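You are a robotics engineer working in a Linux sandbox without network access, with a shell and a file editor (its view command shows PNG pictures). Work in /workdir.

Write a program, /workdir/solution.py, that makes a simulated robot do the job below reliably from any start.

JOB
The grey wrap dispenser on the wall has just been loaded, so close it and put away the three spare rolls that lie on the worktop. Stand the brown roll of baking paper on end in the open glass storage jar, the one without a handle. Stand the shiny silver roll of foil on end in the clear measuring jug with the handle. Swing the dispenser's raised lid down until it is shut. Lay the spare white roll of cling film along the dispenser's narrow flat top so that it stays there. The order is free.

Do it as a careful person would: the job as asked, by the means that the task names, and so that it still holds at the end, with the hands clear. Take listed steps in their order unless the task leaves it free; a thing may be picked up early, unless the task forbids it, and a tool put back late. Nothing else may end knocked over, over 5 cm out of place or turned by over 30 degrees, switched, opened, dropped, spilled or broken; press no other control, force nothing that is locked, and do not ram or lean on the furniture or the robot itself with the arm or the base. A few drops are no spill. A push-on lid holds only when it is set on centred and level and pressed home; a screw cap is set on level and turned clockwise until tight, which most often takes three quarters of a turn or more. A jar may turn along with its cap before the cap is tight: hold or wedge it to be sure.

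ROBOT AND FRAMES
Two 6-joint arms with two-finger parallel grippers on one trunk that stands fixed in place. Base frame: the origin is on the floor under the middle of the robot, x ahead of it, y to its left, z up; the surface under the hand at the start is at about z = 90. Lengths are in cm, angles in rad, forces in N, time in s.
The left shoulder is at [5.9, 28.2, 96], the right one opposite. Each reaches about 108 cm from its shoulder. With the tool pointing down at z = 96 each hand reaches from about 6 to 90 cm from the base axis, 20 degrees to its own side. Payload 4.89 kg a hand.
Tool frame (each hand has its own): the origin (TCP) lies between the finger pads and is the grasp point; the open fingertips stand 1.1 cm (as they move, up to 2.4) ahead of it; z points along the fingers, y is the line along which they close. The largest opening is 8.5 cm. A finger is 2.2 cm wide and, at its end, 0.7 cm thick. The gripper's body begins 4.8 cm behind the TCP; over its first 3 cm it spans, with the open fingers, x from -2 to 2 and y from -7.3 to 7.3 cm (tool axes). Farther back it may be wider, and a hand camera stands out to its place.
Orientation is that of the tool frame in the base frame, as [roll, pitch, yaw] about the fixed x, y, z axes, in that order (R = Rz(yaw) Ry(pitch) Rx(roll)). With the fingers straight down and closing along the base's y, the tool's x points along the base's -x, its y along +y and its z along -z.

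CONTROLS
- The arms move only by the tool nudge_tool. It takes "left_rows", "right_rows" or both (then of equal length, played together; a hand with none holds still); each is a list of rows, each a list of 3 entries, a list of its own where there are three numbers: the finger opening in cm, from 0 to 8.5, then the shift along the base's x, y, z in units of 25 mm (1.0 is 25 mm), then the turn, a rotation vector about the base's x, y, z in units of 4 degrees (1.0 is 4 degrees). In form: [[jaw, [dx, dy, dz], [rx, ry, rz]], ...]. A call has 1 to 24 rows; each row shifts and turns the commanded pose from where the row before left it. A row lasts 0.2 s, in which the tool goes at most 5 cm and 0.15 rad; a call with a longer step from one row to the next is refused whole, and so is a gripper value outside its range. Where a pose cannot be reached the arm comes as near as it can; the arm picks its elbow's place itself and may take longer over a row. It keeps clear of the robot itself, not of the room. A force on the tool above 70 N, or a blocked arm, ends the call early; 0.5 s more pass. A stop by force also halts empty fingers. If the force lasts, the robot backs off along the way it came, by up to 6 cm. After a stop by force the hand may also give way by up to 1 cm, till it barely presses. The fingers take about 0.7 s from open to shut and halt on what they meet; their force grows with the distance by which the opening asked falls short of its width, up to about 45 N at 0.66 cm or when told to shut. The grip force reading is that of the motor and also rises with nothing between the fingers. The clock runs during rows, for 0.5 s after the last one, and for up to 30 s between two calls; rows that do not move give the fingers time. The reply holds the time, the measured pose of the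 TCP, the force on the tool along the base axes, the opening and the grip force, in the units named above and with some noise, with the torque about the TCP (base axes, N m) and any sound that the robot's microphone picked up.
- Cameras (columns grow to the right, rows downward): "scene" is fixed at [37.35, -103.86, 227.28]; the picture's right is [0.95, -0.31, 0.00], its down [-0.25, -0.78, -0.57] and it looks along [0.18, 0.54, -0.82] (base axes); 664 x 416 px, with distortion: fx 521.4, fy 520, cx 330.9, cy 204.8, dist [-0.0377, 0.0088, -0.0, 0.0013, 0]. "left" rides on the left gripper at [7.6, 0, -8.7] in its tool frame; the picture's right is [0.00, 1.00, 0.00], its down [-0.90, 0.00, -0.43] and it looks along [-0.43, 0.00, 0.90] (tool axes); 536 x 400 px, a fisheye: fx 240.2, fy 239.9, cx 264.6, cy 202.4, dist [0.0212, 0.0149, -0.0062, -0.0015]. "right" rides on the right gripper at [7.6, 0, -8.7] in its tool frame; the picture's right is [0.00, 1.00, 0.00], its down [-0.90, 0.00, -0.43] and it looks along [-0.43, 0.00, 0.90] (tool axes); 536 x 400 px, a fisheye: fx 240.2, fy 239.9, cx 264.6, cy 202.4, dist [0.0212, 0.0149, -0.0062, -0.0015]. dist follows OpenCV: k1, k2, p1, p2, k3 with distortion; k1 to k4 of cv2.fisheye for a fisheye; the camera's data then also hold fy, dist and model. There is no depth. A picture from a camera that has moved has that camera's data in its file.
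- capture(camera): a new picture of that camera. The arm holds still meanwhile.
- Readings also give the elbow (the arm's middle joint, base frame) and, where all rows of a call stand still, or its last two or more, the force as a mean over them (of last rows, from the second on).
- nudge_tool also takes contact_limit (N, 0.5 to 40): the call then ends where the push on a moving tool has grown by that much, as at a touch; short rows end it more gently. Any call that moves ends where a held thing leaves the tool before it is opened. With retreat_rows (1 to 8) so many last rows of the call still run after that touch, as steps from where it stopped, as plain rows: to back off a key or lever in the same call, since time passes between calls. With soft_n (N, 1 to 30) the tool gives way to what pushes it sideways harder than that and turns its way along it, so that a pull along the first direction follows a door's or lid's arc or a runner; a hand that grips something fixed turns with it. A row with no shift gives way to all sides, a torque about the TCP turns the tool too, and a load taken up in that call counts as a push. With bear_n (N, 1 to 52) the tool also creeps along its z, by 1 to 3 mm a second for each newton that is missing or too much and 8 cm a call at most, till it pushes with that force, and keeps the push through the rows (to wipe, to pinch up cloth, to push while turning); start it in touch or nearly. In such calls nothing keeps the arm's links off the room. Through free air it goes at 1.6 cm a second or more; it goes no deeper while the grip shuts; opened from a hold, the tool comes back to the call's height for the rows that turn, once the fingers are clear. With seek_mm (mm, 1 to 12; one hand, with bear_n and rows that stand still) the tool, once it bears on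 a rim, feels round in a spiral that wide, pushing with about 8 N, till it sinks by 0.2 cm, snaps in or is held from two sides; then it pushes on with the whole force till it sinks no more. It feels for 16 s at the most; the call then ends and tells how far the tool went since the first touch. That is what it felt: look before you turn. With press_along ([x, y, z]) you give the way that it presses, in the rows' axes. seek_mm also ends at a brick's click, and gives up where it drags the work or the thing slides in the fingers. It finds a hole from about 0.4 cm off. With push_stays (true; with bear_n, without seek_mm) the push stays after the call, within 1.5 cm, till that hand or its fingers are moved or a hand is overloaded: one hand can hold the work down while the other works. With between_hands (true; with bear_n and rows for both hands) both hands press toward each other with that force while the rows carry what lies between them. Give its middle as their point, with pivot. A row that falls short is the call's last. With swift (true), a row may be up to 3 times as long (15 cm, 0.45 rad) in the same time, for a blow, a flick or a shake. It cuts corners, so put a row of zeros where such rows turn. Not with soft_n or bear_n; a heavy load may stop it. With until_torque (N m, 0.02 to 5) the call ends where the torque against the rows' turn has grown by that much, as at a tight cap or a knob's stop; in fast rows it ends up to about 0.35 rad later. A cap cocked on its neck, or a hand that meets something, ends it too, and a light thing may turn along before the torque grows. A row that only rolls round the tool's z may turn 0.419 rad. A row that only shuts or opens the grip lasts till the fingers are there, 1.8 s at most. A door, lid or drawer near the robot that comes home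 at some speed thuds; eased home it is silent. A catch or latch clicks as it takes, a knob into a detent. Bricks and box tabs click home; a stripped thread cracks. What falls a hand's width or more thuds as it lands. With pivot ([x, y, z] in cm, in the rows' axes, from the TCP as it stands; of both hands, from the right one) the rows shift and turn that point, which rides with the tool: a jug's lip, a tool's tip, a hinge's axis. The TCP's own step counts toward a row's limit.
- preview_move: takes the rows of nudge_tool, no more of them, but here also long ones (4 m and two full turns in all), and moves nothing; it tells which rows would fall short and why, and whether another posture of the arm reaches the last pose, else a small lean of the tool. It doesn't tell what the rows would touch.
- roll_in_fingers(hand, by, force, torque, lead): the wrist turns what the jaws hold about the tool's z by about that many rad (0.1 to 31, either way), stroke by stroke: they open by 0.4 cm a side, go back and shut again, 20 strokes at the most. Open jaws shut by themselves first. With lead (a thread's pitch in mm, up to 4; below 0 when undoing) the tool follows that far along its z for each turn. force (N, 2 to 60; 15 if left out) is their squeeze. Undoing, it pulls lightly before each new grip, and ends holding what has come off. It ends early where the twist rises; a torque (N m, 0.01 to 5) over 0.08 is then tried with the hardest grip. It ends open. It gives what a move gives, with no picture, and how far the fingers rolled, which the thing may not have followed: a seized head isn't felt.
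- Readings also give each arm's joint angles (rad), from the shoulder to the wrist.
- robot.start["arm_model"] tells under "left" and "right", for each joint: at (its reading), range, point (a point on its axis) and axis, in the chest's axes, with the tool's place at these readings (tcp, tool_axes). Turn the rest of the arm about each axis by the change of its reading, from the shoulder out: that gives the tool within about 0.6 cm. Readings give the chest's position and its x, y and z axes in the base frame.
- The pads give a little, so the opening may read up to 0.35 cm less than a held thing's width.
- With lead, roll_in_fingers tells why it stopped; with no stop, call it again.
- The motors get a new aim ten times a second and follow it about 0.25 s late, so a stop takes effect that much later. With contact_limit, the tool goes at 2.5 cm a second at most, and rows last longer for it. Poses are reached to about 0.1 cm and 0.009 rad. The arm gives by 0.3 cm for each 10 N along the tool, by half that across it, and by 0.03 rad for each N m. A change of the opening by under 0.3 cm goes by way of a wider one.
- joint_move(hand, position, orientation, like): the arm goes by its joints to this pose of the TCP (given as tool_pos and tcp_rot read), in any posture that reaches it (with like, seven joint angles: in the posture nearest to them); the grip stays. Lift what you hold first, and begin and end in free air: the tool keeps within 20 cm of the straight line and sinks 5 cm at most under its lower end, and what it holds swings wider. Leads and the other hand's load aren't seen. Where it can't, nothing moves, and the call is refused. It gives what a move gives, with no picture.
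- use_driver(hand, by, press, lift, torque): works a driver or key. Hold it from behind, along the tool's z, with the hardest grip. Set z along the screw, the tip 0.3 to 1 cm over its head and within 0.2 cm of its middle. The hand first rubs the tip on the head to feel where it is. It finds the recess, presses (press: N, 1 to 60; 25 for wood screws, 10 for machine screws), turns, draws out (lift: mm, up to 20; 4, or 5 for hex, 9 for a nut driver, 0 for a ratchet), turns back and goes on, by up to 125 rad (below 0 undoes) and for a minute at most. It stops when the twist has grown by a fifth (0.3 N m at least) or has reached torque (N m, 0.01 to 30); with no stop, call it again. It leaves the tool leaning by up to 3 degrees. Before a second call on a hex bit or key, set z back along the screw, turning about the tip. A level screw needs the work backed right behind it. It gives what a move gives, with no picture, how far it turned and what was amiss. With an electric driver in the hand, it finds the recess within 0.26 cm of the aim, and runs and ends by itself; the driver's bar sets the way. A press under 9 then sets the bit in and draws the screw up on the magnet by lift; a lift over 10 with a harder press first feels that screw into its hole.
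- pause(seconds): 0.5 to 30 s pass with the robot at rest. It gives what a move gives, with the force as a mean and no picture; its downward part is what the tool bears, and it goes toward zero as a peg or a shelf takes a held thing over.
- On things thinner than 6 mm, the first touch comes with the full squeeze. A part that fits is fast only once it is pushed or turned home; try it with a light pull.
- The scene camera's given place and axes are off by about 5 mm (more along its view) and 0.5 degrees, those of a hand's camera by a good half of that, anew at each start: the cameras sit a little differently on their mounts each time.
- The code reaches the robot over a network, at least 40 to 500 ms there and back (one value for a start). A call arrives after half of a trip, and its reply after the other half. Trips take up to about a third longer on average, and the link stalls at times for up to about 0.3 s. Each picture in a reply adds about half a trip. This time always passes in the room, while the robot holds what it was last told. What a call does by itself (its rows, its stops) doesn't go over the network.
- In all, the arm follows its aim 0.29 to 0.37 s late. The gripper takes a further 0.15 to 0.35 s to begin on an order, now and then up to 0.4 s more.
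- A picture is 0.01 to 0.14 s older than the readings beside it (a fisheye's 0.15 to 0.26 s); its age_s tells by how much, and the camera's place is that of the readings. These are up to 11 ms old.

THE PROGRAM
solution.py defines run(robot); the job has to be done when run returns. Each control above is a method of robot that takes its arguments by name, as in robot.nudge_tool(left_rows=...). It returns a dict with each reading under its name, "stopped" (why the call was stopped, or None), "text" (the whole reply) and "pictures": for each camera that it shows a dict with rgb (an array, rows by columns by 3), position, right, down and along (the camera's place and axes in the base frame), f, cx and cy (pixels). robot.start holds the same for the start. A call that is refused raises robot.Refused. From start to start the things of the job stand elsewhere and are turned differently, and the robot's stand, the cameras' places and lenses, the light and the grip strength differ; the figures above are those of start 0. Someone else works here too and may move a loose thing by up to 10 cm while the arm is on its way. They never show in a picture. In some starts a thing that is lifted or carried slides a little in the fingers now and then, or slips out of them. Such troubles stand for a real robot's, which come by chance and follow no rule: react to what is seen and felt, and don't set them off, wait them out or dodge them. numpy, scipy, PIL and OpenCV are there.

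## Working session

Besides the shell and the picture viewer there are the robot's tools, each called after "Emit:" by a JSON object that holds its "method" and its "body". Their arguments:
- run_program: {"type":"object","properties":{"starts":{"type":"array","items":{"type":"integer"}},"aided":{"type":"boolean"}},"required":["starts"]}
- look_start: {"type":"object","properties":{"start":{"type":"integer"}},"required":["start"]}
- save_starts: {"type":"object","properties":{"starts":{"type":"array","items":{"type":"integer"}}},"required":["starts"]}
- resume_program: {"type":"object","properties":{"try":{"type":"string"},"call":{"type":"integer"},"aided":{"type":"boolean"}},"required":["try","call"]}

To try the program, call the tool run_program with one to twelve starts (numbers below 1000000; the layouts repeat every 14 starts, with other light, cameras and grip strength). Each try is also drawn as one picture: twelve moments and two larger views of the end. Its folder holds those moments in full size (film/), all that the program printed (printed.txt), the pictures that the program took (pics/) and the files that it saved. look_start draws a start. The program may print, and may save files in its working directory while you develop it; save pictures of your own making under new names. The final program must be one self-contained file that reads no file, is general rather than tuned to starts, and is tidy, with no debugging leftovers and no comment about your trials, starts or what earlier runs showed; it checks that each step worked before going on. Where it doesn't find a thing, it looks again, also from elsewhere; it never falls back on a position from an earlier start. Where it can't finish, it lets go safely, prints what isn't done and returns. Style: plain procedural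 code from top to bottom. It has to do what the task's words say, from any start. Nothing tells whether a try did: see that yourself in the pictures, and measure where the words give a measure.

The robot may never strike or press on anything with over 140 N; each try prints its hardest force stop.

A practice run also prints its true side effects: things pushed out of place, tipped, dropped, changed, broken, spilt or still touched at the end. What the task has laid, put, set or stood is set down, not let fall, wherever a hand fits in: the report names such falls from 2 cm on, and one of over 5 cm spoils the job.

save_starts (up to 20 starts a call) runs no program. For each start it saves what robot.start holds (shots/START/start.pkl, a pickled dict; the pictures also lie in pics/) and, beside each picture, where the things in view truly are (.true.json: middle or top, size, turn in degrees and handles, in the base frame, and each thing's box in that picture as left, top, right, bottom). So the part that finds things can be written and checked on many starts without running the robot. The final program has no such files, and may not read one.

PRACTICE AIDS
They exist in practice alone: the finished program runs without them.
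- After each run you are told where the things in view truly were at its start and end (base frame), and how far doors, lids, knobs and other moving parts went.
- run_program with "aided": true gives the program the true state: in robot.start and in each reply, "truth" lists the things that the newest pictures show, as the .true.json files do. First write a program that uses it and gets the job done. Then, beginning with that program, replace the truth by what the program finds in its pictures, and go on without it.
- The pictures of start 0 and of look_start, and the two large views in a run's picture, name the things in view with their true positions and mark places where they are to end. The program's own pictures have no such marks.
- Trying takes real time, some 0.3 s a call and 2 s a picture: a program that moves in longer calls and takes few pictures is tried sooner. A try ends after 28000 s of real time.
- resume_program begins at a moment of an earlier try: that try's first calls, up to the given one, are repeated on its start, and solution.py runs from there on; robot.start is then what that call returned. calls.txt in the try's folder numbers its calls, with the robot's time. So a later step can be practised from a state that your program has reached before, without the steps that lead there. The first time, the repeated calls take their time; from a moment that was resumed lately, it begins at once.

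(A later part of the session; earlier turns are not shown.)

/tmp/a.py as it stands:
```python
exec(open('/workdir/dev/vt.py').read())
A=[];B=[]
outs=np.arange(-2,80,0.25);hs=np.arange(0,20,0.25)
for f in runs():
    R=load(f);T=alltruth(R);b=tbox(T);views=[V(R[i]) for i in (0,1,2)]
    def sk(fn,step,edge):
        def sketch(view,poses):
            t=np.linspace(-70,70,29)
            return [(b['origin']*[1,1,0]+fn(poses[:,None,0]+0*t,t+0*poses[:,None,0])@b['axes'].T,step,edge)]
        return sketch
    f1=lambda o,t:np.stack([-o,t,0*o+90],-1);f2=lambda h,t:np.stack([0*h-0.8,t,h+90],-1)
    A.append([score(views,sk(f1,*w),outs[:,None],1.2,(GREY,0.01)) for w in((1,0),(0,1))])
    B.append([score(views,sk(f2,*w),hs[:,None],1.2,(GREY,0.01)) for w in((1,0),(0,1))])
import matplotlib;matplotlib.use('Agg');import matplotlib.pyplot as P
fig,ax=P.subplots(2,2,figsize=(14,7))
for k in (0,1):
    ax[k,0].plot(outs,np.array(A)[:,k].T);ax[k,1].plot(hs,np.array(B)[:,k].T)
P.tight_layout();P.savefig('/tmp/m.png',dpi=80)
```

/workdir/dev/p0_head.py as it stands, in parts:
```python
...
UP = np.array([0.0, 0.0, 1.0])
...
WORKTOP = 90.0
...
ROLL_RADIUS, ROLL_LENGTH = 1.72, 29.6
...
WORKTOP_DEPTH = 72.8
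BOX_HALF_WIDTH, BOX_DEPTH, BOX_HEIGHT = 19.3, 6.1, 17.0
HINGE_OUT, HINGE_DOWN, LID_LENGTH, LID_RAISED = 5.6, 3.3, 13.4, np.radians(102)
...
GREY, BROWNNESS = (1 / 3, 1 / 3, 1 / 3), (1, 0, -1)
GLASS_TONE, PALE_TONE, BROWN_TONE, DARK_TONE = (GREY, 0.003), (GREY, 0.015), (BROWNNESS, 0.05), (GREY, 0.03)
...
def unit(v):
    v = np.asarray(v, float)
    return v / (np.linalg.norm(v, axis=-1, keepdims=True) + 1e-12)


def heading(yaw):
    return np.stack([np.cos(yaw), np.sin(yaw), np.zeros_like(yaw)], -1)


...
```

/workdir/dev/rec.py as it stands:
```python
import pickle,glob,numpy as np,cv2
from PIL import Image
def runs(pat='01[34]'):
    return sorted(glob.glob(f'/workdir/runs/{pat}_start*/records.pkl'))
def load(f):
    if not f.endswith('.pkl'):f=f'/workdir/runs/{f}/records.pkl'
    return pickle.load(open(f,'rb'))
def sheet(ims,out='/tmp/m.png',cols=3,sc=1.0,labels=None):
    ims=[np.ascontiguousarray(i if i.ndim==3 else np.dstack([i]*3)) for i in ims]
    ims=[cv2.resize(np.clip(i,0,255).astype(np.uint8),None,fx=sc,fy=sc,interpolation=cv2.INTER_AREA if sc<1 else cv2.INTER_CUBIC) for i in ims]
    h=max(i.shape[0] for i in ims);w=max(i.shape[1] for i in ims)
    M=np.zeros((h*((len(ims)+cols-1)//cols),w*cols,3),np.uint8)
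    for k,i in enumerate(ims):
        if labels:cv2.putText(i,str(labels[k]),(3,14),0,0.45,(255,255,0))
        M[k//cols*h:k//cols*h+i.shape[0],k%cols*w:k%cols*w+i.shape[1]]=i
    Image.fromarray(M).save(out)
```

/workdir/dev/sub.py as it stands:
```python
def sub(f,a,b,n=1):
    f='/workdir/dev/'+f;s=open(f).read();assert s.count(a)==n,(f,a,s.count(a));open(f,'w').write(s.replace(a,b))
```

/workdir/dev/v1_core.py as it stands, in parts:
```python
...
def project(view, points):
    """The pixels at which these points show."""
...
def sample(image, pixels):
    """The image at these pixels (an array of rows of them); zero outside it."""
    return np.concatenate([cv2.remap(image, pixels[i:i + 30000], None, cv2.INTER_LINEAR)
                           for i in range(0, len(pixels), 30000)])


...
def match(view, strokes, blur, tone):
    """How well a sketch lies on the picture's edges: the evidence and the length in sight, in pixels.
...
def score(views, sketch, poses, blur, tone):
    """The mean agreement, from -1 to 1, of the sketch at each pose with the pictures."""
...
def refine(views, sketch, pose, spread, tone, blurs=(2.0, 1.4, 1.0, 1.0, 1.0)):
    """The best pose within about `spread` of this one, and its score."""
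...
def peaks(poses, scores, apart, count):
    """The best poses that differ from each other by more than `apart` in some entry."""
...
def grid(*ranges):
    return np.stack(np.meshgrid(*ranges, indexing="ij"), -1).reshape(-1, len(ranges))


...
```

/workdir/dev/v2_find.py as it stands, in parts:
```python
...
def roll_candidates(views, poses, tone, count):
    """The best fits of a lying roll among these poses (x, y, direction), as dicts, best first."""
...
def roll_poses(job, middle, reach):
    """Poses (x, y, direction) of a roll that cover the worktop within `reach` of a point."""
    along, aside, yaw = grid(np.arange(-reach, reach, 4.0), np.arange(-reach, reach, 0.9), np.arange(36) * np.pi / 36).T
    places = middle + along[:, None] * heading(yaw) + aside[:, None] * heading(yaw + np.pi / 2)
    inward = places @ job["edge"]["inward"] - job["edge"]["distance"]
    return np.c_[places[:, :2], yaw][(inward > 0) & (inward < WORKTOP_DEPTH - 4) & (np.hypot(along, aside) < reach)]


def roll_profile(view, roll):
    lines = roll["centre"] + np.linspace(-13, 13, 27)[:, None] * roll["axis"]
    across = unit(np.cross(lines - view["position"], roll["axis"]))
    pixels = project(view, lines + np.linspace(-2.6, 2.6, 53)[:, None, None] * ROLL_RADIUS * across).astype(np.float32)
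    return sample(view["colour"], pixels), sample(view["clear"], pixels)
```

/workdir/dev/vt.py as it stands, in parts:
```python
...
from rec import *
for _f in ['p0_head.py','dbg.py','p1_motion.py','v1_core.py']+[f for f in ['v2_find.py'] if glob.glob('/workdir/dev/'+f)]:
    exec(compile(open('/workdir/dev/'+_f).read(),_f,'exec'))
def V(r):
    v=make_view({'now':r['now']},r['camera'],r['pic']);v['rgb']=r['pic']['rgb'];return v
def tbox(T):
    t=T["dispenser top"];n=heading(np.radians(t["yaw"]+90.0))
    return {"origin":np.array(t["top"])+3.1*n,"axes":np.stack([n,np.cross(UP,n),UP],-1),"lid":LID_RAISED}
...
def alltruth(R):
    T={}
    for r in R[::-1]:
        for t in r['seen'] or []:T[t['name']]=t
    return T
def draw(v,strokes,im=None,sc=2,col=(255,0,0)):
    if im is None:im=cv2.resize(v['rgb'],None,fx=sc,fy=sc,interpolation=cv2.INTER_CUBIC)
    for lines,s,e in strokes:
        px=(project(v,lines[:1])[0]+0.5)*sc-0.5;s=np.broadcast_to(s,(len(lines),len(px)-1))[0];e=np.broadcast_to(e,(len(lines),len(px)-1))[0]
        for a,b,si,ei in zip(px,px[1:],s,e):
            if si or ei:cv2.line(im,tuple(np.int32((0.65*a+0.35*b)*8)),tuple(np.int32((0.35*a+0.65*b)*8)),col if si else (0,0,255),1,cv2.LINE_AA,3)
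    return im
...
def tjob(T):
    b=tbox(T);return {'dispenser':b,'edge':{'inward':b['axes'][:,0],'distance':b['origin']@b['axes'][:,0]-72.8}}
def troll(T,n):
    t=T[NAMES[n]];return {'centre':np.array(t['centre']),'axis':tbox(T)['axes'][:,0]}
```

View /tmp/m.png

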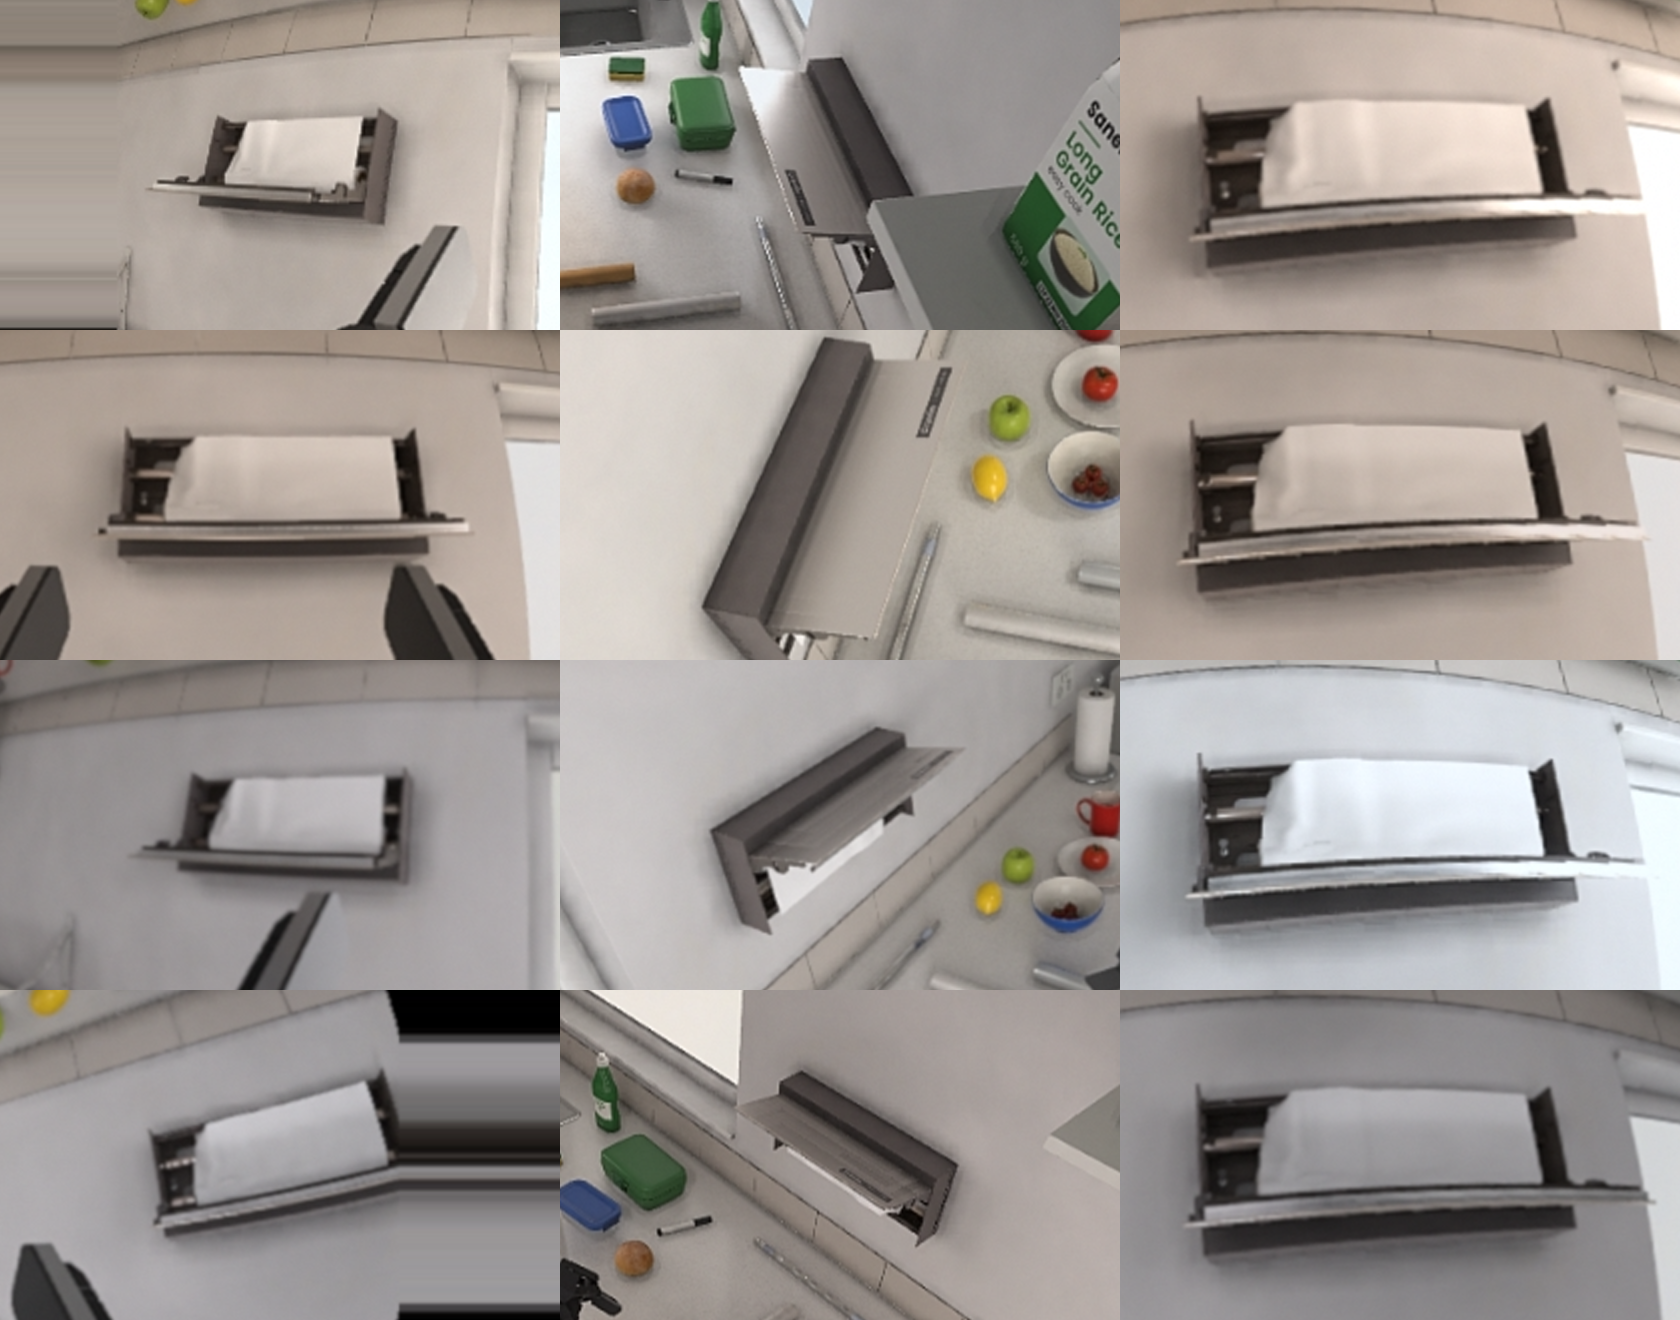

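```bash
cd /workdir/dev && python3 - <<'E'
s=open('/tmp/a.py').read()
s=s[:s.index('import matplotlib')]+'''
np.set_printoptions(precision=2,suppress=True,linewidth=220)
A=np.array(A);B=np.array(B)
for X,x in((A,outs),(B,hs)):
    for i in range(0,len(x),2):
        if np.abs(X[:,:,i].mean(0)).max()>0.15:print(x[i],X[:,:,i].mean(0),X[:,1,i].min().round(2))
    print()
'''
open('/tmp/a.py','w').write(s)
E
python3 /tmp/a.py
```

```text
-2.0 [0.68 0.63] 0.49
-1.5 [0.65 0.63] 0.48
-1.0 [0.54 0.62] 0.47
-0.5 [0.33 0.61] 0.46
0.0 [0.09 0.61] 0.49
0.5 [-0.26  0.62] 0.53
1.0 [-0.53  0.65] 0.57
1.5 [-0.63  0.67] 0.6
2.0 [-0.66  0.66] 0.59
2.5 [-0.62  0.6 ] 0.48
3.0 [-0.52  0.5 ] 0.36
3.5 [-0.36  0.39] 0.27
4.0 [-0.19  0.28] 0.21
4.5 [-0.04  0.21] 0.15
5.0 [0.08 0.19] 0.12
5.5 [0.16 0.19] 0.13
6.0 [0.19 0.2 ] 0.13
6.5 [0.2  0.21] 0.12
7.0 [0.18 0.21] 0.12
7.5 [0.14 0.2 ] 0.12
8.0 [0.11 0.2 ] 0.12
8.5 [0.11 0.19] 0.12
9.0 [0.16 0.19] 0.12
9.5 [0.18 0.18] 0.11
10.0 [0.11 0.19] 0.12
10.5 [-0.03  0.2 ] 0.16
11.0 [-0.14  0.2 ] 0.18
11.5 [-0.21  0.2 ] 0.18
12.0 [-0.23  0.18] 0.15
12.5 [-0.22  0.14] 0.1
13.0 [-0.17  0.09] 0.04
38.0 [-0.15  0.01] -0.1
38.5 [-0.16  0.02] -0.09
39.0 [-0.16  0.02] -0.07
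39.5 [-0.18  0.02] -0.05
40.0 [-0.18  0.01] -0.03
40.5 [-0.17  0.  ] -0.06
41.0 [-0.15 -0.01] -0.07
41.5 [-0.16 -0.02] -0.1
42.0 [-0.17 -0.03] -0.11
42.5 [-0.15 -0.03] -0.11
43.0 [-0.16 -0.03] -0.1
43.5 [-0.15 -0.04] -0.09
71.5 [0.08 0.16] -0.03
72.0 [0.28 0.27] 0.11
72.5 [0.39 0.35] 0.16
73.0 [0.38 0.33] 0.07
73.5 [0.3  0.25] -0.02
74.0 [0.2  0.17] -0.05
75.5 [0.16 0.15] -0.01

0.0 [-0.45  0.64] 0.55
0.5 [-0.08  0.61] 0.53
1.0 [0.31 0.61] 0.53
1.5 [0.62 0.63] 0.55
2.0 [0.72 0.66] 0.57
2.5 [0.74 0.67] 0.56
3.0 [0.74 0.65] 0.54
3.5 [0.71 0.61] 0.51
4.0 [0.68 0.56] 0.47
4.5 [0.64 0.5 ] 0.43
5.0 [0.58 0.42] 0.33
5.5 [0.5  0.33] 0.23
6.0 [0.41 0.24] 0.14
6.5 [0.31 0.16] 0.08
7.0 [0.23 0.11] 0.04
7.5 [0.18 0.09] 0.01
9.0 [-0.23  0.22] 0.11
9.5 [-0.41  0.35] 0.17
10.0 [-0.4   0.45] 0.29
10.5 [-0.05  0.53] 0.44
11.0 [0.43 0.6 ] 0.53
11.5 [0.64 0.64] 0.56
12.0 [0.63 0.63] 0.51
12.5 [0.63 0.59] 0.44
13.0 [0.59 0.52] 0.38
13.5 [0.51 0.43] 0.3
14.0 [0.38 0.32] 0.22
14.5 [0.24 0.22] 0.15
15.0 [0.11 0.15] 0.1
```

```bash
cd /workdir/dev && cat > v3_box.py <<'E'


# ---------------------------------------------------------------- finding the dispenser

def wall_axes(yaw):
    """Into the wall, along it and up."""
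    return np.stack([heading(yaw), heading(yaw + np.pi / 2), heading(yaw) * 0 + UP], -1)


def on_wall(poses, start, end, count):
    """A line given in the dispenser's frame, for poses (x, y, z, yaw) of the middle of its top rear edge."""
    return poses[:, None, :3] + np.linspace(start, end, count) @ wall_axes(poses[:, 3]).transpose(0, 2, 1)


def wall_sketch(view, poses):
    """The worktop's front edge, the crease at its back and the upper edge of the tiles."""
    level = poses * [1, 1, 0, 1] + [0, 0, WORKTOP, 0]
    return [(on_wall(level, [-out, -70, up], [-out, 70, up], 21), step, 0.5)
            for out, up, step in ((WORKTOP_DEPTH, 0, 0.6), (1.8, 0, -0.7), (0.8, 2.3, 0.7), (0.8, 11.6, 0.6))]


def body_sketch(view, poses):
    """The outline of the dispenser's dark body against the wall."""
    eye = np.einsum("ni,nij->nj", view["position"] - poses[:, :3], wall_axes(poses[:, 3]))
    top, front = eye[:, 2:] > 0, -BOX_DEPTH
    strokes = []

    def add(start, end, count, shows):
        strokes.append((on_wall(poses, start, end, count), 1.0 * shows, 0.4 * np.abs(shows)))

    add([0, -BOX_HALF_WIDTH, 0], [0, BOX_HALF_WIDTH, 0], 11, 1 * top)
    add([front, -BOX_HALF_WIDTH, 0], [front, BOX_HALF_WIDTH, 0], 11, 1 * ~top)
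    for way in (1, -1):
        y, side = way * BOX_HALF_WIDTH, way * eye[:, 1:2] > BOX_HALF_WIDTH
        add([0, y, 0], [0, y, -BOX_HEIGHT], 7, way * side)
        add([front, y, 0], [front, y, -BOX_HEIGHT], 7, way * ~side)
        add([0, y, 0], [front, y, 0], 3, way * (1 * top - side))
        add([0, y, -BOX_HEIGHT], [front, y, -BOX_HEIGHT], 3, way * side)
    return strokes


def lid_sketch(box):
    """The lid's free edges; poses are the angle by which it is open."""
    def sketch(view, poses):
        hinge = np.array([-HINGE_OUT, 0, -HINGE_DOWN])
        arm = np.stack([-np.sin(poses), 0 * poses, -np.cos(poses)], -1)
        lines = [hinge + LID_LENGTH * arm + np.linspace([0, -BOX_HALF_WIDTH, 0], [0, BOX_HALF_WIDTH, 0], 15)]
        lines += [hinge + np.linspace(2, LID_LENGTH, 7)[:, None] * arm + [0, y, 0] for y in (-BOX_HALF_WIDTH, BOX_HALF_WIDTH)]
        return [(box["origin"] + line @ box["axes"].T, 0.0, 1.0) for line in lines]
    return sketch
E
sed -i "s/for f in \['v2_find.py'\]/for f in ['v2_find.py','v3_box.py']/" vt.py
cat > /tmp/a.py <<'E'
exec(open('/workdir/dev/vt.py').read())
ims=[]
for s in ['013_start1','013_start4','013_start7','014_start10']:
    R=load(s);T=alltruth(R);b=tbox(T);pose=np.r_[b['origin'],np.arctan2(b['axes'][1,0],b['axes'][0,0])][None]
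    for i in (0,2,8,10):
        v=V(R[i]);st=body_sketch(v,pose)
        print(s,i,[round(float(np.divide(*match(v,[(l,s_,0)],1.2,DARK_TONE))[0]),1) for l,s_,e in st if np.any(s_)])
        im=draw(v,st+lid_sketch(b)(v,np.array([[LID_RAISED*(i<10)]])))
        ims.append(cv2.getRectSubPix(im,(500,330),tuple(map(float,project(v,b['origin']-8*UP-6*b['axes'][:,0])*2))))
sheet(ims,cols=4)
E
python3 /tmp/a.py
```

```text
013_start1 0 [0.9, 1.0, 1.0, 0.8, 0.9]
013_start1 2 [0.7, 0.7, 0.8, -0.1, 1.0]
013_start1 8 [0.6, 0.8, 1.0, 0.8, 0.8]
013_start1 10 [0.4, 0.6, 0.9, 0.7, 0.9]
013_start4 0 [0.7, 0.8, nan, 0.8, 0.9]
013_start4 2 [0.9, -0.7, -0.5, 0.3, 0.1]
013_start4 8 [0.8, 0.8, 0.9, 0.5, 0.9]
013_start4 10 [0.9, 0.9, 0.8, -0.6, 0.9]
013_start7 0 [0.9, 0.8, 0.9, 0.9, 1.0]
013_start7 2 [1.0, 1.0, 0.9, 0.7, 1.0]
013_start7 8 [0.6, 0.8, 0.9, 0.8, 0.9]
013_start7 10 [0.4, -0.4, 0.9, 0.8, 1.0]
014_start10 0 [1.0, nan, nan, 0.8, 0.9]
014_start10 2 [1.0, 0.3, 0.3, -0.7, 0.0]
014_start10 8 [0.4, 0.8, 1.0, 0.9, 0.9]
014_start10 10 [0.4, 0.8, 0.9, -0.1, 1.0]
```

View /tmp/m.png

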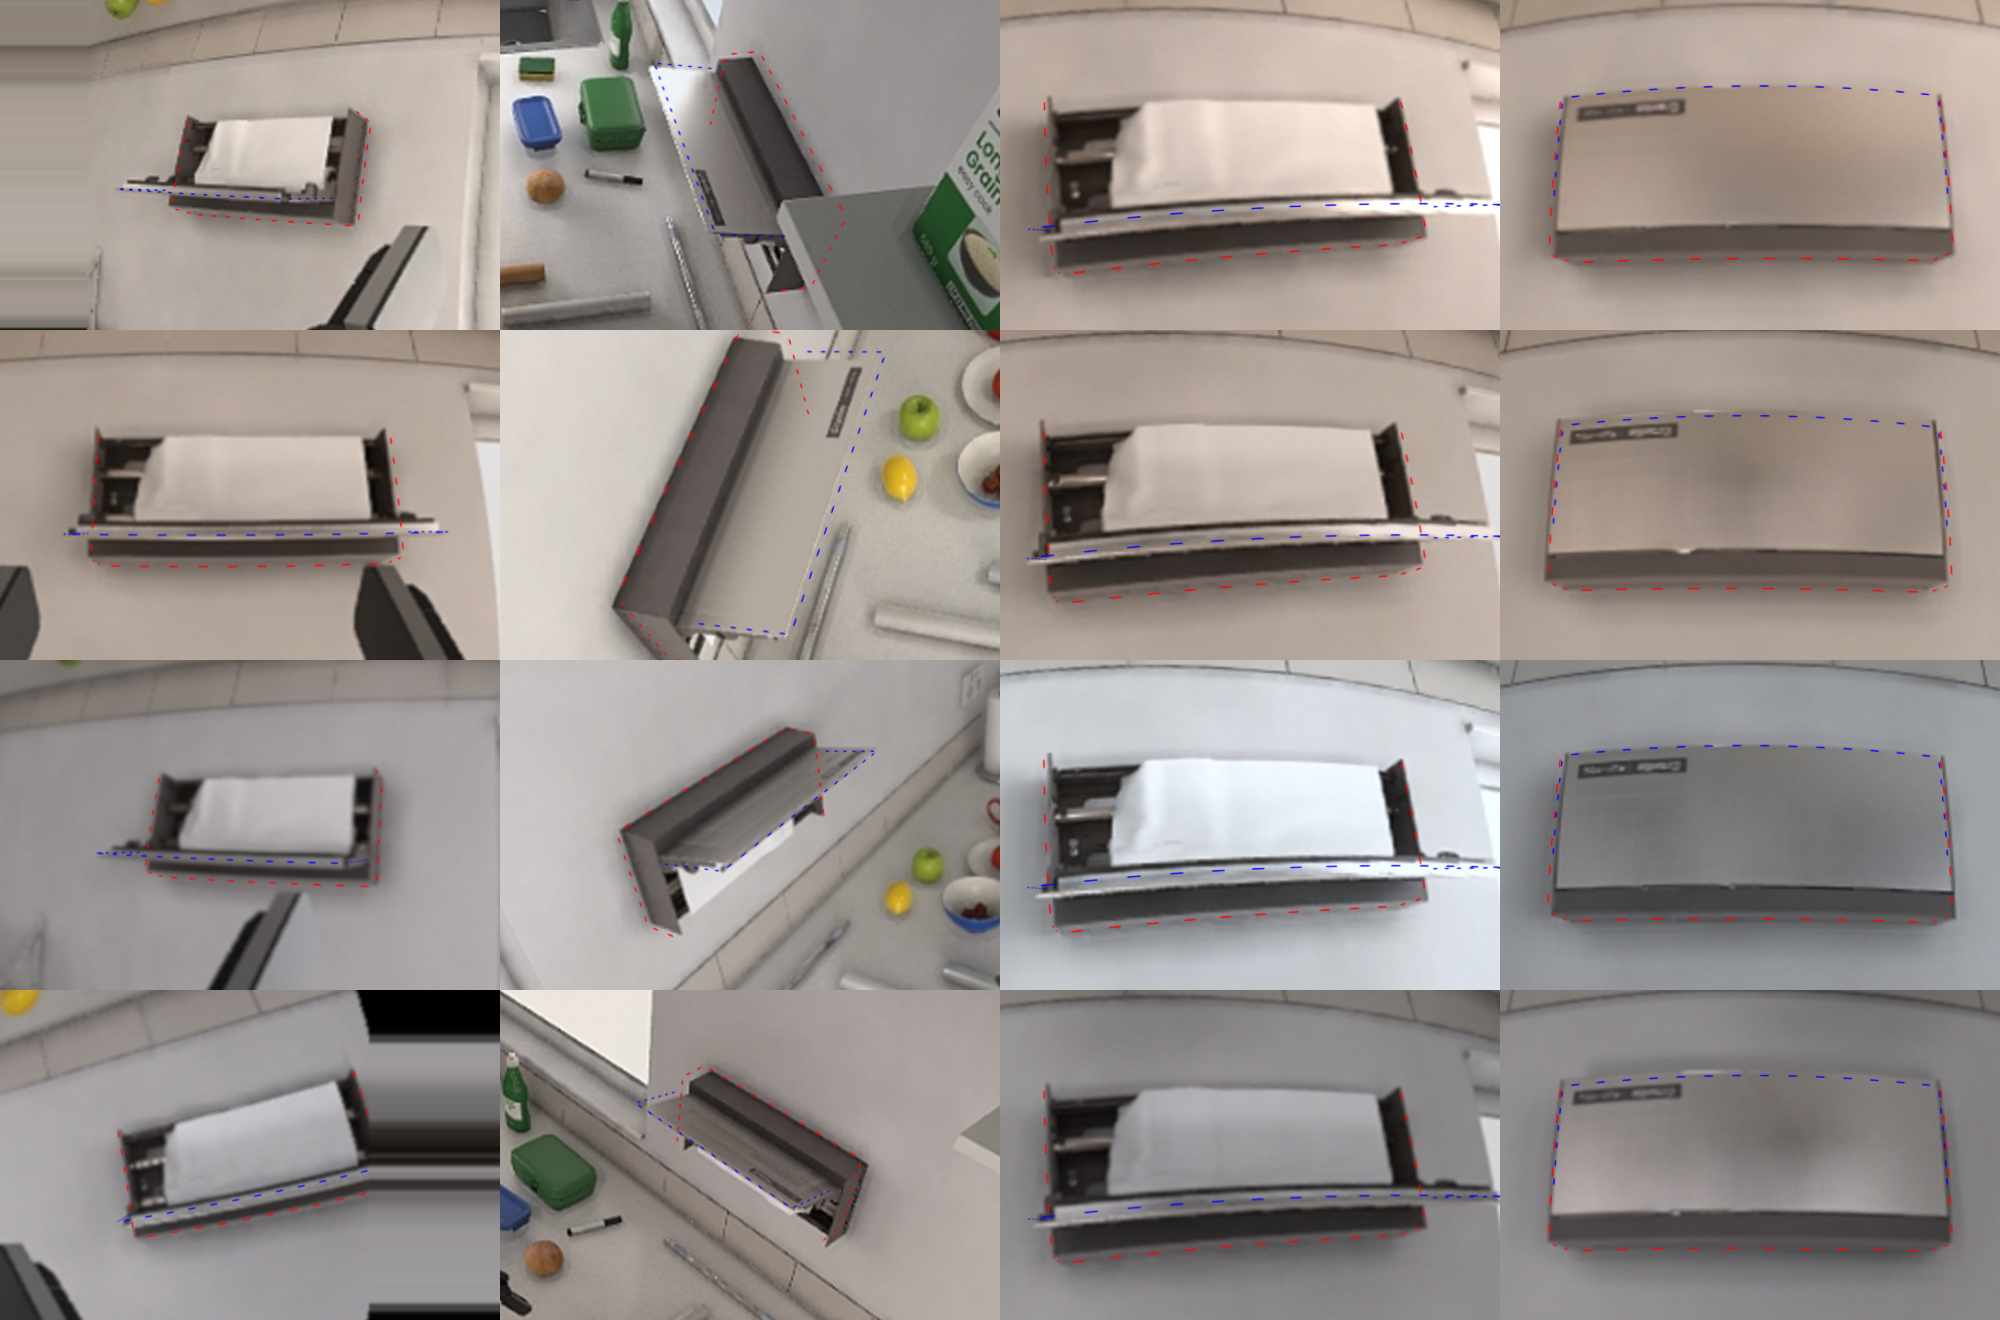

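```bash
cd /workdir/dev && python3 - <<'E'
import sys;sys.path.insert(0,'.')
from sub import sub
sub('v3_box.py','11, 1 * ~top)','11, 1 - 0.4 * top)')
open('v3_box.py','a').write('''

def fit_dispenser(views):
    """Find the wall first and then the dispenser on it; returns its pose and the score."""
    distance, yaw = grid(np.arange(70, 150, 1.0), np.radians(np.arange(-80, 80, 1.0))).T
    walls = np.c_[distance[:, None] * heading(yaw), yaw]
    fits = []
    for wall in peaks(walls, score(views, wall_sketch, walls, 1.6, PALE_TONE), [6, 6, 1, 0.08], 3):
        along, height = grid(np.arange(-120, 120, 1.2), np.arange(WORKTOP + 25, WORKTOP + 65, 1.2)).T
        poses = wall + np.c_[along[:, None] * heading(wall[3] + np.pi / 2) + height[:, None] * UP, 0 * along]
        best = poses[np.argmax(score(views, body_sketch, poses, 2.5, DARK_TONE))]
        fits.append(refine_dispenser(views, best))
    return max(fits, key=lambda fit: fit[1])


def refine_dispenser(views, pose):
    def sketch(view, poses):
        return body_sketch(view, poses) + [(line, 0.12 * step, 0.12 * edge) for line, step, edge in wall_sketch(view, poses)]
    pose = refine(views, sketch, pose, np.array([2, 2, 1.2, 0.025]), DARK_TONE, (2.0, 1.6, 1.2, 1.0, 1.0, 1.0))[0]
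    return pose, score(views, body_sketch, pose[None], 1.6, DARK_TONE)[0]
''')
E
cat > /tmp/a.py <<'E'
exec(open('/workdir/dev/vt.py').read().replace("compile(open('/workdir/dev/'+_f).read(),","compile(open('/workdir/dev/'+_f).read().replace('return max(fits, key=lambda fit: fit[1])','return sorted(fits,key=lambda f:-f[1])'),"))
np.set_printoptions(precision=2,suppress=True,linewidth=220)
for f in runs():
    R=load(f);T=alltruth(R);b=tbox(T);tp=np.r_[b['origin'],np.arctan2(b['axes'][1,0],b['axes'][0,0])]
    err=lambda p:np.r_[(p-tp)[:3]@b['axes'],np.degrees(p[3]-tp[3])]
    t=time.time();fits=fit_dispenser([V(R[i]) for i in (0,1,2)]);t=time.time()-t
    p2,q2=refine_dispenser([V(R[i]) for i in (8,9)],fits[0][0])
    p3,q3=refine_dispenser([V(R[i]) for i in (8,9,10)],fits[0][0])
    bb={'origin':p3[:3],'axes':wall_axes(p3[3])};A=np.radians(np.arange(0,115,2.))[:,None]
    L=[]
    for idx in((0,1,2),(8,9),(10,)):
        s=score([V(R[i]) for i in idx],lid_sketch(bb),A,1.2,PALE_TONE);L+=[np.degrees(A[np.argmax(s),0]),s.max(),s[0],s[51]]
    print(f.split('/')[-2],err(fits[0][0]),np.array([q for p,q in fits]),round(t,1),err(p2),err(p3),round(q3,2),np.array(L))
E
python3 /tmp/a.py
```

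```text
013_start1 [-0.99 -0.   -0.26 -0.01] [0.7  0.7  0.69] 3.0 [ 0.34  0.32 -0.55  0.03] [0.07 0.19 0.32 0.13] 0.73 [  0.     0.39   0.39   0.32 104.     0.56   0.46   0.41   4.     0.5    0.42  -0.01]
013_start2 [ 0.48  0.28 -0.32  0.36] [0.75 0.75 0.75] 2.9 [-0.11  0.32 -1.17  0.65] [-0.28  0.22 -0.26  0.44] 0.76 [106.     0.47   0.32   0.39 100.     0.53   0.48   0.37   4.     0.57   0.5   -0.06]
013_start4 [ 0.84  0.56 -0.98 -0.08] [0.73 0.65 0.32] 2.8 [-0.21 -0.4  -0.06  0.28] [-0.31 -0.46 -0.09  0.02] 0.75 [  0.     0.35   0.35   0.29 104.     0.57   0.49   0.44   4.     0.45   0.4   -0.01]
013_start6 [-0.65  0.33 -0.18  1.56] [0.75 0.75 0.42] 2.9 [ 0.11  0.17 -0.88  0.28] [-0.05  0.14  0.18  0.43] 0.76 [100.     0.48   0.42   0.4  104.     0.56   0.48   0.39   4.     0.55   0.43   0.05]
013_start7 [0.1  0.13 0.01 0.15] [0.75 0.74 0.74] 3.1 [ 0.32  0.36 -0.57  0.29] [ 0.09  0.42  0.43 -0.25] 0.74 [104.     0.48   0.44   0.46 104.     0.56   0.51   0.46   4.     0.57   0.45   0.09]
013_start8 [ 0.34 -0.18 -0.47 -0.04] [0.75 0.74 0.41] 2.7 [ 0.45  0.14 -1.2  -0.07] [ 0.19 -0.01 -0.01 -0.56] 0.72 [104.     0.5    0.38   0.42 104.     0.59   0.43   0.38   4.     0.55   0.46   0.03]
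014_start10 [-0.02 -1.33  0.07  0.35] [0.67 0.67 0.66] 2.3 [ 0.12 -0.01 -0.62 -0.04] [-0.19 -0.14 -0.87 -0.18] 0.68 [110.     0.39   0.26   0.31 108.     0.55   0.28   0.45   8.     0.39   0.34  -0.02]
014_start12 [-0.12 -0.06 -0.5   0.55] [0.77 0.76 0.28] 2.2 [ 0.43  0.16 -0.84  0.52] [ 0.43  0.04 -1.09  0.21] 0.71 [  0.     0.39   0.39   0.3  108.     0.56   0.29   0.45 110.     0.38   0.3   -0.02]
014_start13 [ 0.51 -0.09  0.37  1.17] [0.71 0.7  0.7 ] 2.1 [ 0.23 -0.31 -0.4  -0.22] [-0.1  -0.38 -0.29 -0.27] 0.72 [108.     0.41   0.34   0.34 106.     0.57   0.38   0.57   8.     0.38   0.38  -0.08]
014_start14 [-0.42  0.11 -0.35  0.16] [0.76 0.76 0.44] 2.1 [ 0.15  0.27 -0.6   0.36] [-0.22  0.11 -0.5   0.2 ] 0.7 [104.     0.48   0.38   0.46 108.     0.58   0.34   0.51 108.     0.4    0.34  -0.05]
014_start8 [ 0.28 -0.12 -0.47 -0.03] [0.76 0.75 0.41] 1.9 [ 0.55  0.23 -0.03  0.14] [ 0.19 -0.   -0.04 -0.4 ] 0.73 [104.     0.51   0.39   0.45 104.     0.57   0.43   0.39   4.     0.51   0.43   0.03]
014_start9 [ 0.02 -0.68 -0.11  1.2 ] [0.73 0.73 0.71] 1.9 [-0.78 -0.54 -1.15 -0.01] [-0.95 -0.61 -1.13  0.06] 0.7 [110.     0.44   0.27   0.27 104.     0.56   0.28   0.46   0.     0.44   0.44  -0.06]
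```

```bash
cd /workdir/dev && cat > /tmp/a.py <<'E'
exec(open('/workdir/dev/vt.py').read())
ims=[]
for f in runs():
    R=load(f);T=alltruth(R);views=[V(R[i]) for i in (3,4,5,6)]
    pk=[r for r in R if r['by'].startswith('pick') and not r['held']]
    row=[]
    for n,r in (('film',pk[0]),('foil',pk[1])):
        tr=troll(T,n);col=[]
        for v in views+[V(r),V(R[7])]:
            lines=tr['centre']+np.linspace(-18,18,150)[:,None]*tr['axis'];across=unit(np.cross(lines-v['position'],tr['axis']))
            px=project(v,lines+np.linspace(-2.6,2.6,38)[:,None,None]*ROLL_RADIUS*across).astype(np.float32)
            col.append(sample(v['rgb'],px))
        row.append(np.hstack(col))
    ims.append(np.vstack(row))
sheet(ims,cols=2)
E
python3 /tmp/a.py
```

```text
(no output)
```

View /tmp/m.png

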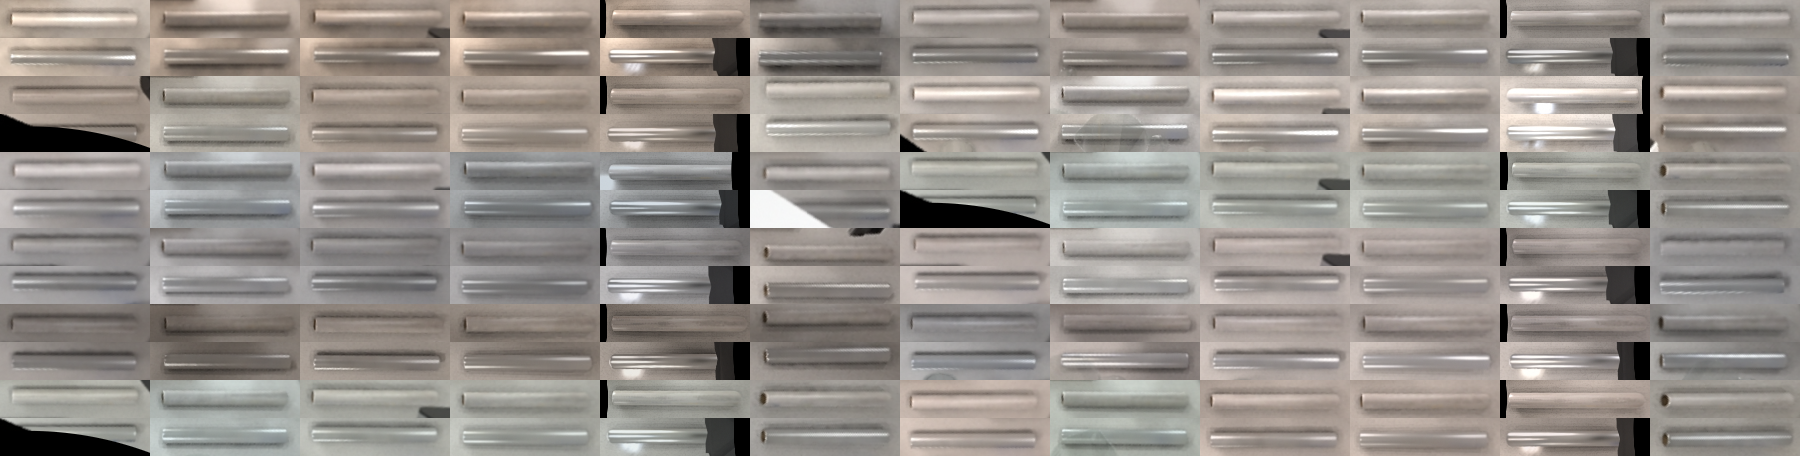

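```bash
cd /workdir/dev && cat > /tmp/a.py <<'E'
exec(open('/workdir/dev/vt.py').read())
np.set_printoptions(precision=3,suppress=True,linewidth=220)
def feats(v,r):
    c,m=roll_profile(v,r);ok=m[10:43].min(0)>0.9
    if ok.sum()<12:return None
    c=c[:,ok];g=c.mean(2);out=np.median(c[[0,1,2,50,51,52]].reshape(-1,3),0);ins=c[19:34];rel=np.median(ins,axis=(0,1))-out
    p=g[15:38]
    ridge=(p[4:-4]-(p[:-8]+p[8:])/2).max(0)
    ridge2=(p[4:-4]-np.maximum(p[:-8],p[8:])).max(0)
    return [rel[2]-rel[0],np.mean(ridge),np.mean(ridge2),np.percentile(ridge2,75)]
rng=np.random.default_rng(0)
for f in runs():
    R=load(f);T=alltruth(R);views=[V(R[i]) for i in (3,4,5,6)]
    pk=[r for r in R if r['by'].startswith('pick') and not r['held']]
    s=f.split('/')[-2]
    for n,r in (('film',pk[0]),('foil',pk[1])):
        tr=troll(T,n);tr['centre']=tr['centre']+rng.normal(size=3)*[.5,.4,0]
        X=np.array([x for x in (feats(v,tr) for v in views) if x])
        s+=f' {n} {X.mean(0)} close {np.array(feats(V(r),tr))}'
    print(s)
E
python3 /tmp/a.py
```

```text
013_start1 film [0.009 0.176 0.121 0.15 ] close [0.036 0.159 0.037 0.07 ] foil [0.055 0.316 0.259 0.365] close [0.047 0.474 0.339 0.448]
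013_start2 film [-0.004  0.165  0.122  0.157] close [0.007 0.176 0.115 0.142] foil [0.025 0.262 0.21  0.339] close [0.041 0.474 0.427 0.547]
013_start4 film [-0.003  0.129  0.083  0.106] close [0.006 0.163 0.09  0.105] foil [0.023 0.209 0.172 0.256] close [0.025 0.383 0.345 0.428]
013_start6 film [-0.007  0.185  0.13   0.158] close [0.005 0.167 0.07  0.096] foil [0.011 0.308 0.262 0.36 ] close [0.032 0.376 0.283 0.332]
013_start7 film [-0.001  0.095  0.032  0.052] close [0.003 0.212 0.119 0.143] foil [0.023 0.192 0.144 0.213] close [0.03  0.478 0.359 0.458]
013_start8 film [-0.002  0.095  0.067  0.082] close [0.001 0.11  0.049 0.067] foil [0.012 0.212 0.19  0.283] close [0.036 0.381 0.332 0.426]
014_start10 film [-0.008  0.098  0.075  0.091] close [0.    0.157 0.11  0.115] foil [0.004 0.154 0.089 0.13 ] close [0.018 0.371 0.347 0.468]
014_start12 film [-0.007  0.079  0.055  0.069] close [-0.004  0.112  0.074  0.081] foil [0.015 0.158 0.131 0.203] close [0.031 0.514 0.444 0.572]
014_start13 film [-0.006  0.093  0.056  0.081] close [0.01  0.122 0.074 0.09 ] foil [0.017 0.252 0.161 0.221] close [0.012 0.497 0.439 0.534]
014_start14 film [0.001 0.125 0.098 0.123] close [0.002 0.147 0.095 0.14 ] foil [0.039 0.281 0.242 0.335] close [0.037 0.378 0.356 0.472]
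014_start8 film [-0.007  0.072  0.029  0.048] close [-0.007  0.099  0.018  0.031] foil [0.011 0.207 0.184 0.26 ] close [0.03  0.384 0.342 0.419]
014_start9 film [0.    0.127 0.078 0.098] close [0.007 0.147 0.071 0.087] foil [0.026 0.184 0.155 0.227] close [0.035 0.42  0.378 0.468]
```

```bash
cd /workdir/dev && cat > /tmp/a.py <<'E'
exec(open('/workdir/dev/vt.py').read().replace("compile(open('/workdir/dev/'+_f).read(),","compile(open('/workdir/dev/'+_f).read().replace('-0.65, 0.35)','-STEP, 1-STEP)'),"))
np.set_printoptions(precision=3,suppress=True,linewidth=220)
for STEP,faint in((0.3,0.008),(0.45,0.008)):
  print(STEP,faint)
  for f in runs():
    R=load(f);T=alltruth(R);job=tjob(T);box=job['dispenser'];views=[V(R[i]) for i in (3,4,5,6)]
    t=time.time();s=f.split('/')[-2]
    poses=roll_poses(job,box['origin']-40*box['axes'][:,0],75)
    poses=poses[(poses[:,:2]-box['origin'][:2])@box['axes'][:2,0]<-14]
    def show(c,k):
        s=''
        for r in c[:k]:
            n=[n for n in ('paper','foil','film') if np.linalg.norm(troll(T,n)['centre']-r['centre'])<4]
            if n:
                tr=troll(T,n[0]);d=r['centre']-tr['centre']
                s+=f" | {r['quality']:.2f} {n[0]} {d@tr['axis']:.1f} {np.cross(tr['axis'],d)[2]:.1f} {abs(np.degrees(np.cross(tr['axis'],r['axis'])[2])):.0f}"
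            else:s+=f" | {r['quality']:.2f} {((r['centre']-box['origin'])@box['axes'])[:2].round()}"
        return s
    print(s,show(roll_candidates(views,poses,(GREY,faint),14),4),round(time.time()-t,1))
E
python3 /tmp/a.py
```

```text
0.3 0.008
013_start1  | 0.59 film -0.2 0.2 0 | 0.48 foil 0.2 -0.2 1 | 0.47 paper 0.1 1.0 0 | 0.36 [-53.   2.] 3.0
013_start2  | 0.56 film -0.6 0.4 0 | 0.51 foil -0.3 -0.1 0 | 0.49 paper -0.3 1.0 0 | 0.29 paper -0.7 -3.3 8 2.9
013_start4  | 0.58 film -0.4 -0.3 0 | 0.52 paper -0.1 0.4 0 | 0.38 [-52.   2.] | 0.36 [-35.  -9.] 3.4
013_start6  | 0.55 film -0.5 0.0 0 | 0.48 paper -0.2 1.1 0 | 0.46 foil -0.1 -0.5 0 | 0.37 [-55.   2.] 3.4
013_start7  | 0.57 film 0.2 0.4 0 | 0.47 paper 0.3 1.4 1 | 0.44 foil 0.9 0.2 1 | 0.36 [-52.   3.] 3.6
013_start8  | 0.53 film -0.4 0.1 0 | 0.51 foil -0.1 -0.0 0 | 0.48 paper -0.1 1.5 0 | 0.33 [-54.   3.] 3.4
014_start10  | 0.52 film 0.3 -0.0 0 | 0.49 paper -0.2 1.3 1 | 0.44 foil -0.5 0.0 0 | 0.35 [-57.   2.] 4.8
014_start12  | 0.51 film 0.5 0.2 0 | 0.50 foil -0.0 -0.1 0 | 0.44 paper 0.0 1.1 1 | 0.30 [-54.   2.] 3.8
014_start13  | 0.55 foil 0.2 -0.3 0 | 0.51 film 0.9 -0.5 0 | 0.40 [-56.   2.] | 0.31 [-56.  12.] 3.7
014_start14  | 0.52 film -0.3 -0.0 0 | 0.51 foil -0.0 -0.2 0 | 0.40 paper -0.1 1.0 4 | 0.36 [-56.   2.] 3.5
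014_start8  | 0.51 film -0.4 0.2 0 | 0.50 paper -0.1 1.5 0 | 0.49 foil -0.2 0.2 1 | 0.35 [-54.   3.] 3.0
014_start9  | 0.52 film 0.0 -0.4 1 | 0.47 paper -0.6 0.2 0 | 0.41 foil -0.6 0.6 1 | 0.38 [-53.   2.] 3.4
0.45 0.008
013_start1  | 0.59 film -0.2 0.2 0 | 0.45 foil 0.2 -0.1 1 | 0.34 [-53.   2.] | 0.29 [-70.  26.] 3.3
013_start2  | 0.56 film -0.6 0.4 0 | 0.46 foil -0.3 -0.1 0 | 0.40 paper -0.3 1.0 0 | 0.28 [-35.  -9.] 3.3
013_start4  | 0.59 film -0.3 -0.3 0 | 0.37 [-48.  -9.] | 0.35 [-54.   2.] | 0.35 [-55.  11.] 3.3
013_start6  | 0.53 film -0.4 0.1 0 | 0.41 foil -0.1 -0.4 1 | 0.39 paper -0.2 1.1 0 | 0.34 [-55.   2.] 3.1
013_start7  | 0.55 film 0.3 0.5 0 | 0.36 [-56.  12.] | 0.35 [-52.   3.] | 0.32 foil 0.3 0.8 3 3.0
013_start8  | 0.52 film -0.4 0.1 0 | 0.49 foil -0.1 0.0 0 | 0.41 paper -0.1 1.6 1 | 0.33 [-49.  -9.] 3.2
014_start10  | 0.51 film 0.3 0.0 0 | 0.38 foil -0.5 0.1 0 | 0.33 [-57.  12.] | 0.32 [-70.  39.] 3.9
014_start12  | 0.49 film 0.5 0.2 0 | 0.45 foil -0.0 -0.1 0 | 0.32 [-56.  12.] | 0.30 [-70.  27.] 3.3
014_start13  | 0.53 foil 0.2 -0.3 0 | 0.50 film 1.0 -0.4 0 | 0.39 [-56.   2.] | 0.31 [-56.  12.] 3.5
014_start14  | 0.53 film -0.3 -0.1 0 | 0.35 [-49.  -8.] | 0.34 [-27.  55.] | 0.33 [-53.   2.] 3.7
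014_start8  | 0.49 film -0.4 0.2 0 | 0.47 foil -0.2 0.1 1 | 0.42 paper -0.1 1.7 1 | 0.33 [-54.   3.] 3.7
014_start9  | 0.50 film -0.0 -0.4 1 | 0.36 [-57.  11.] | 0.36 [-53.   2.] | 0.33 [-50.  -9.] 3.8
```

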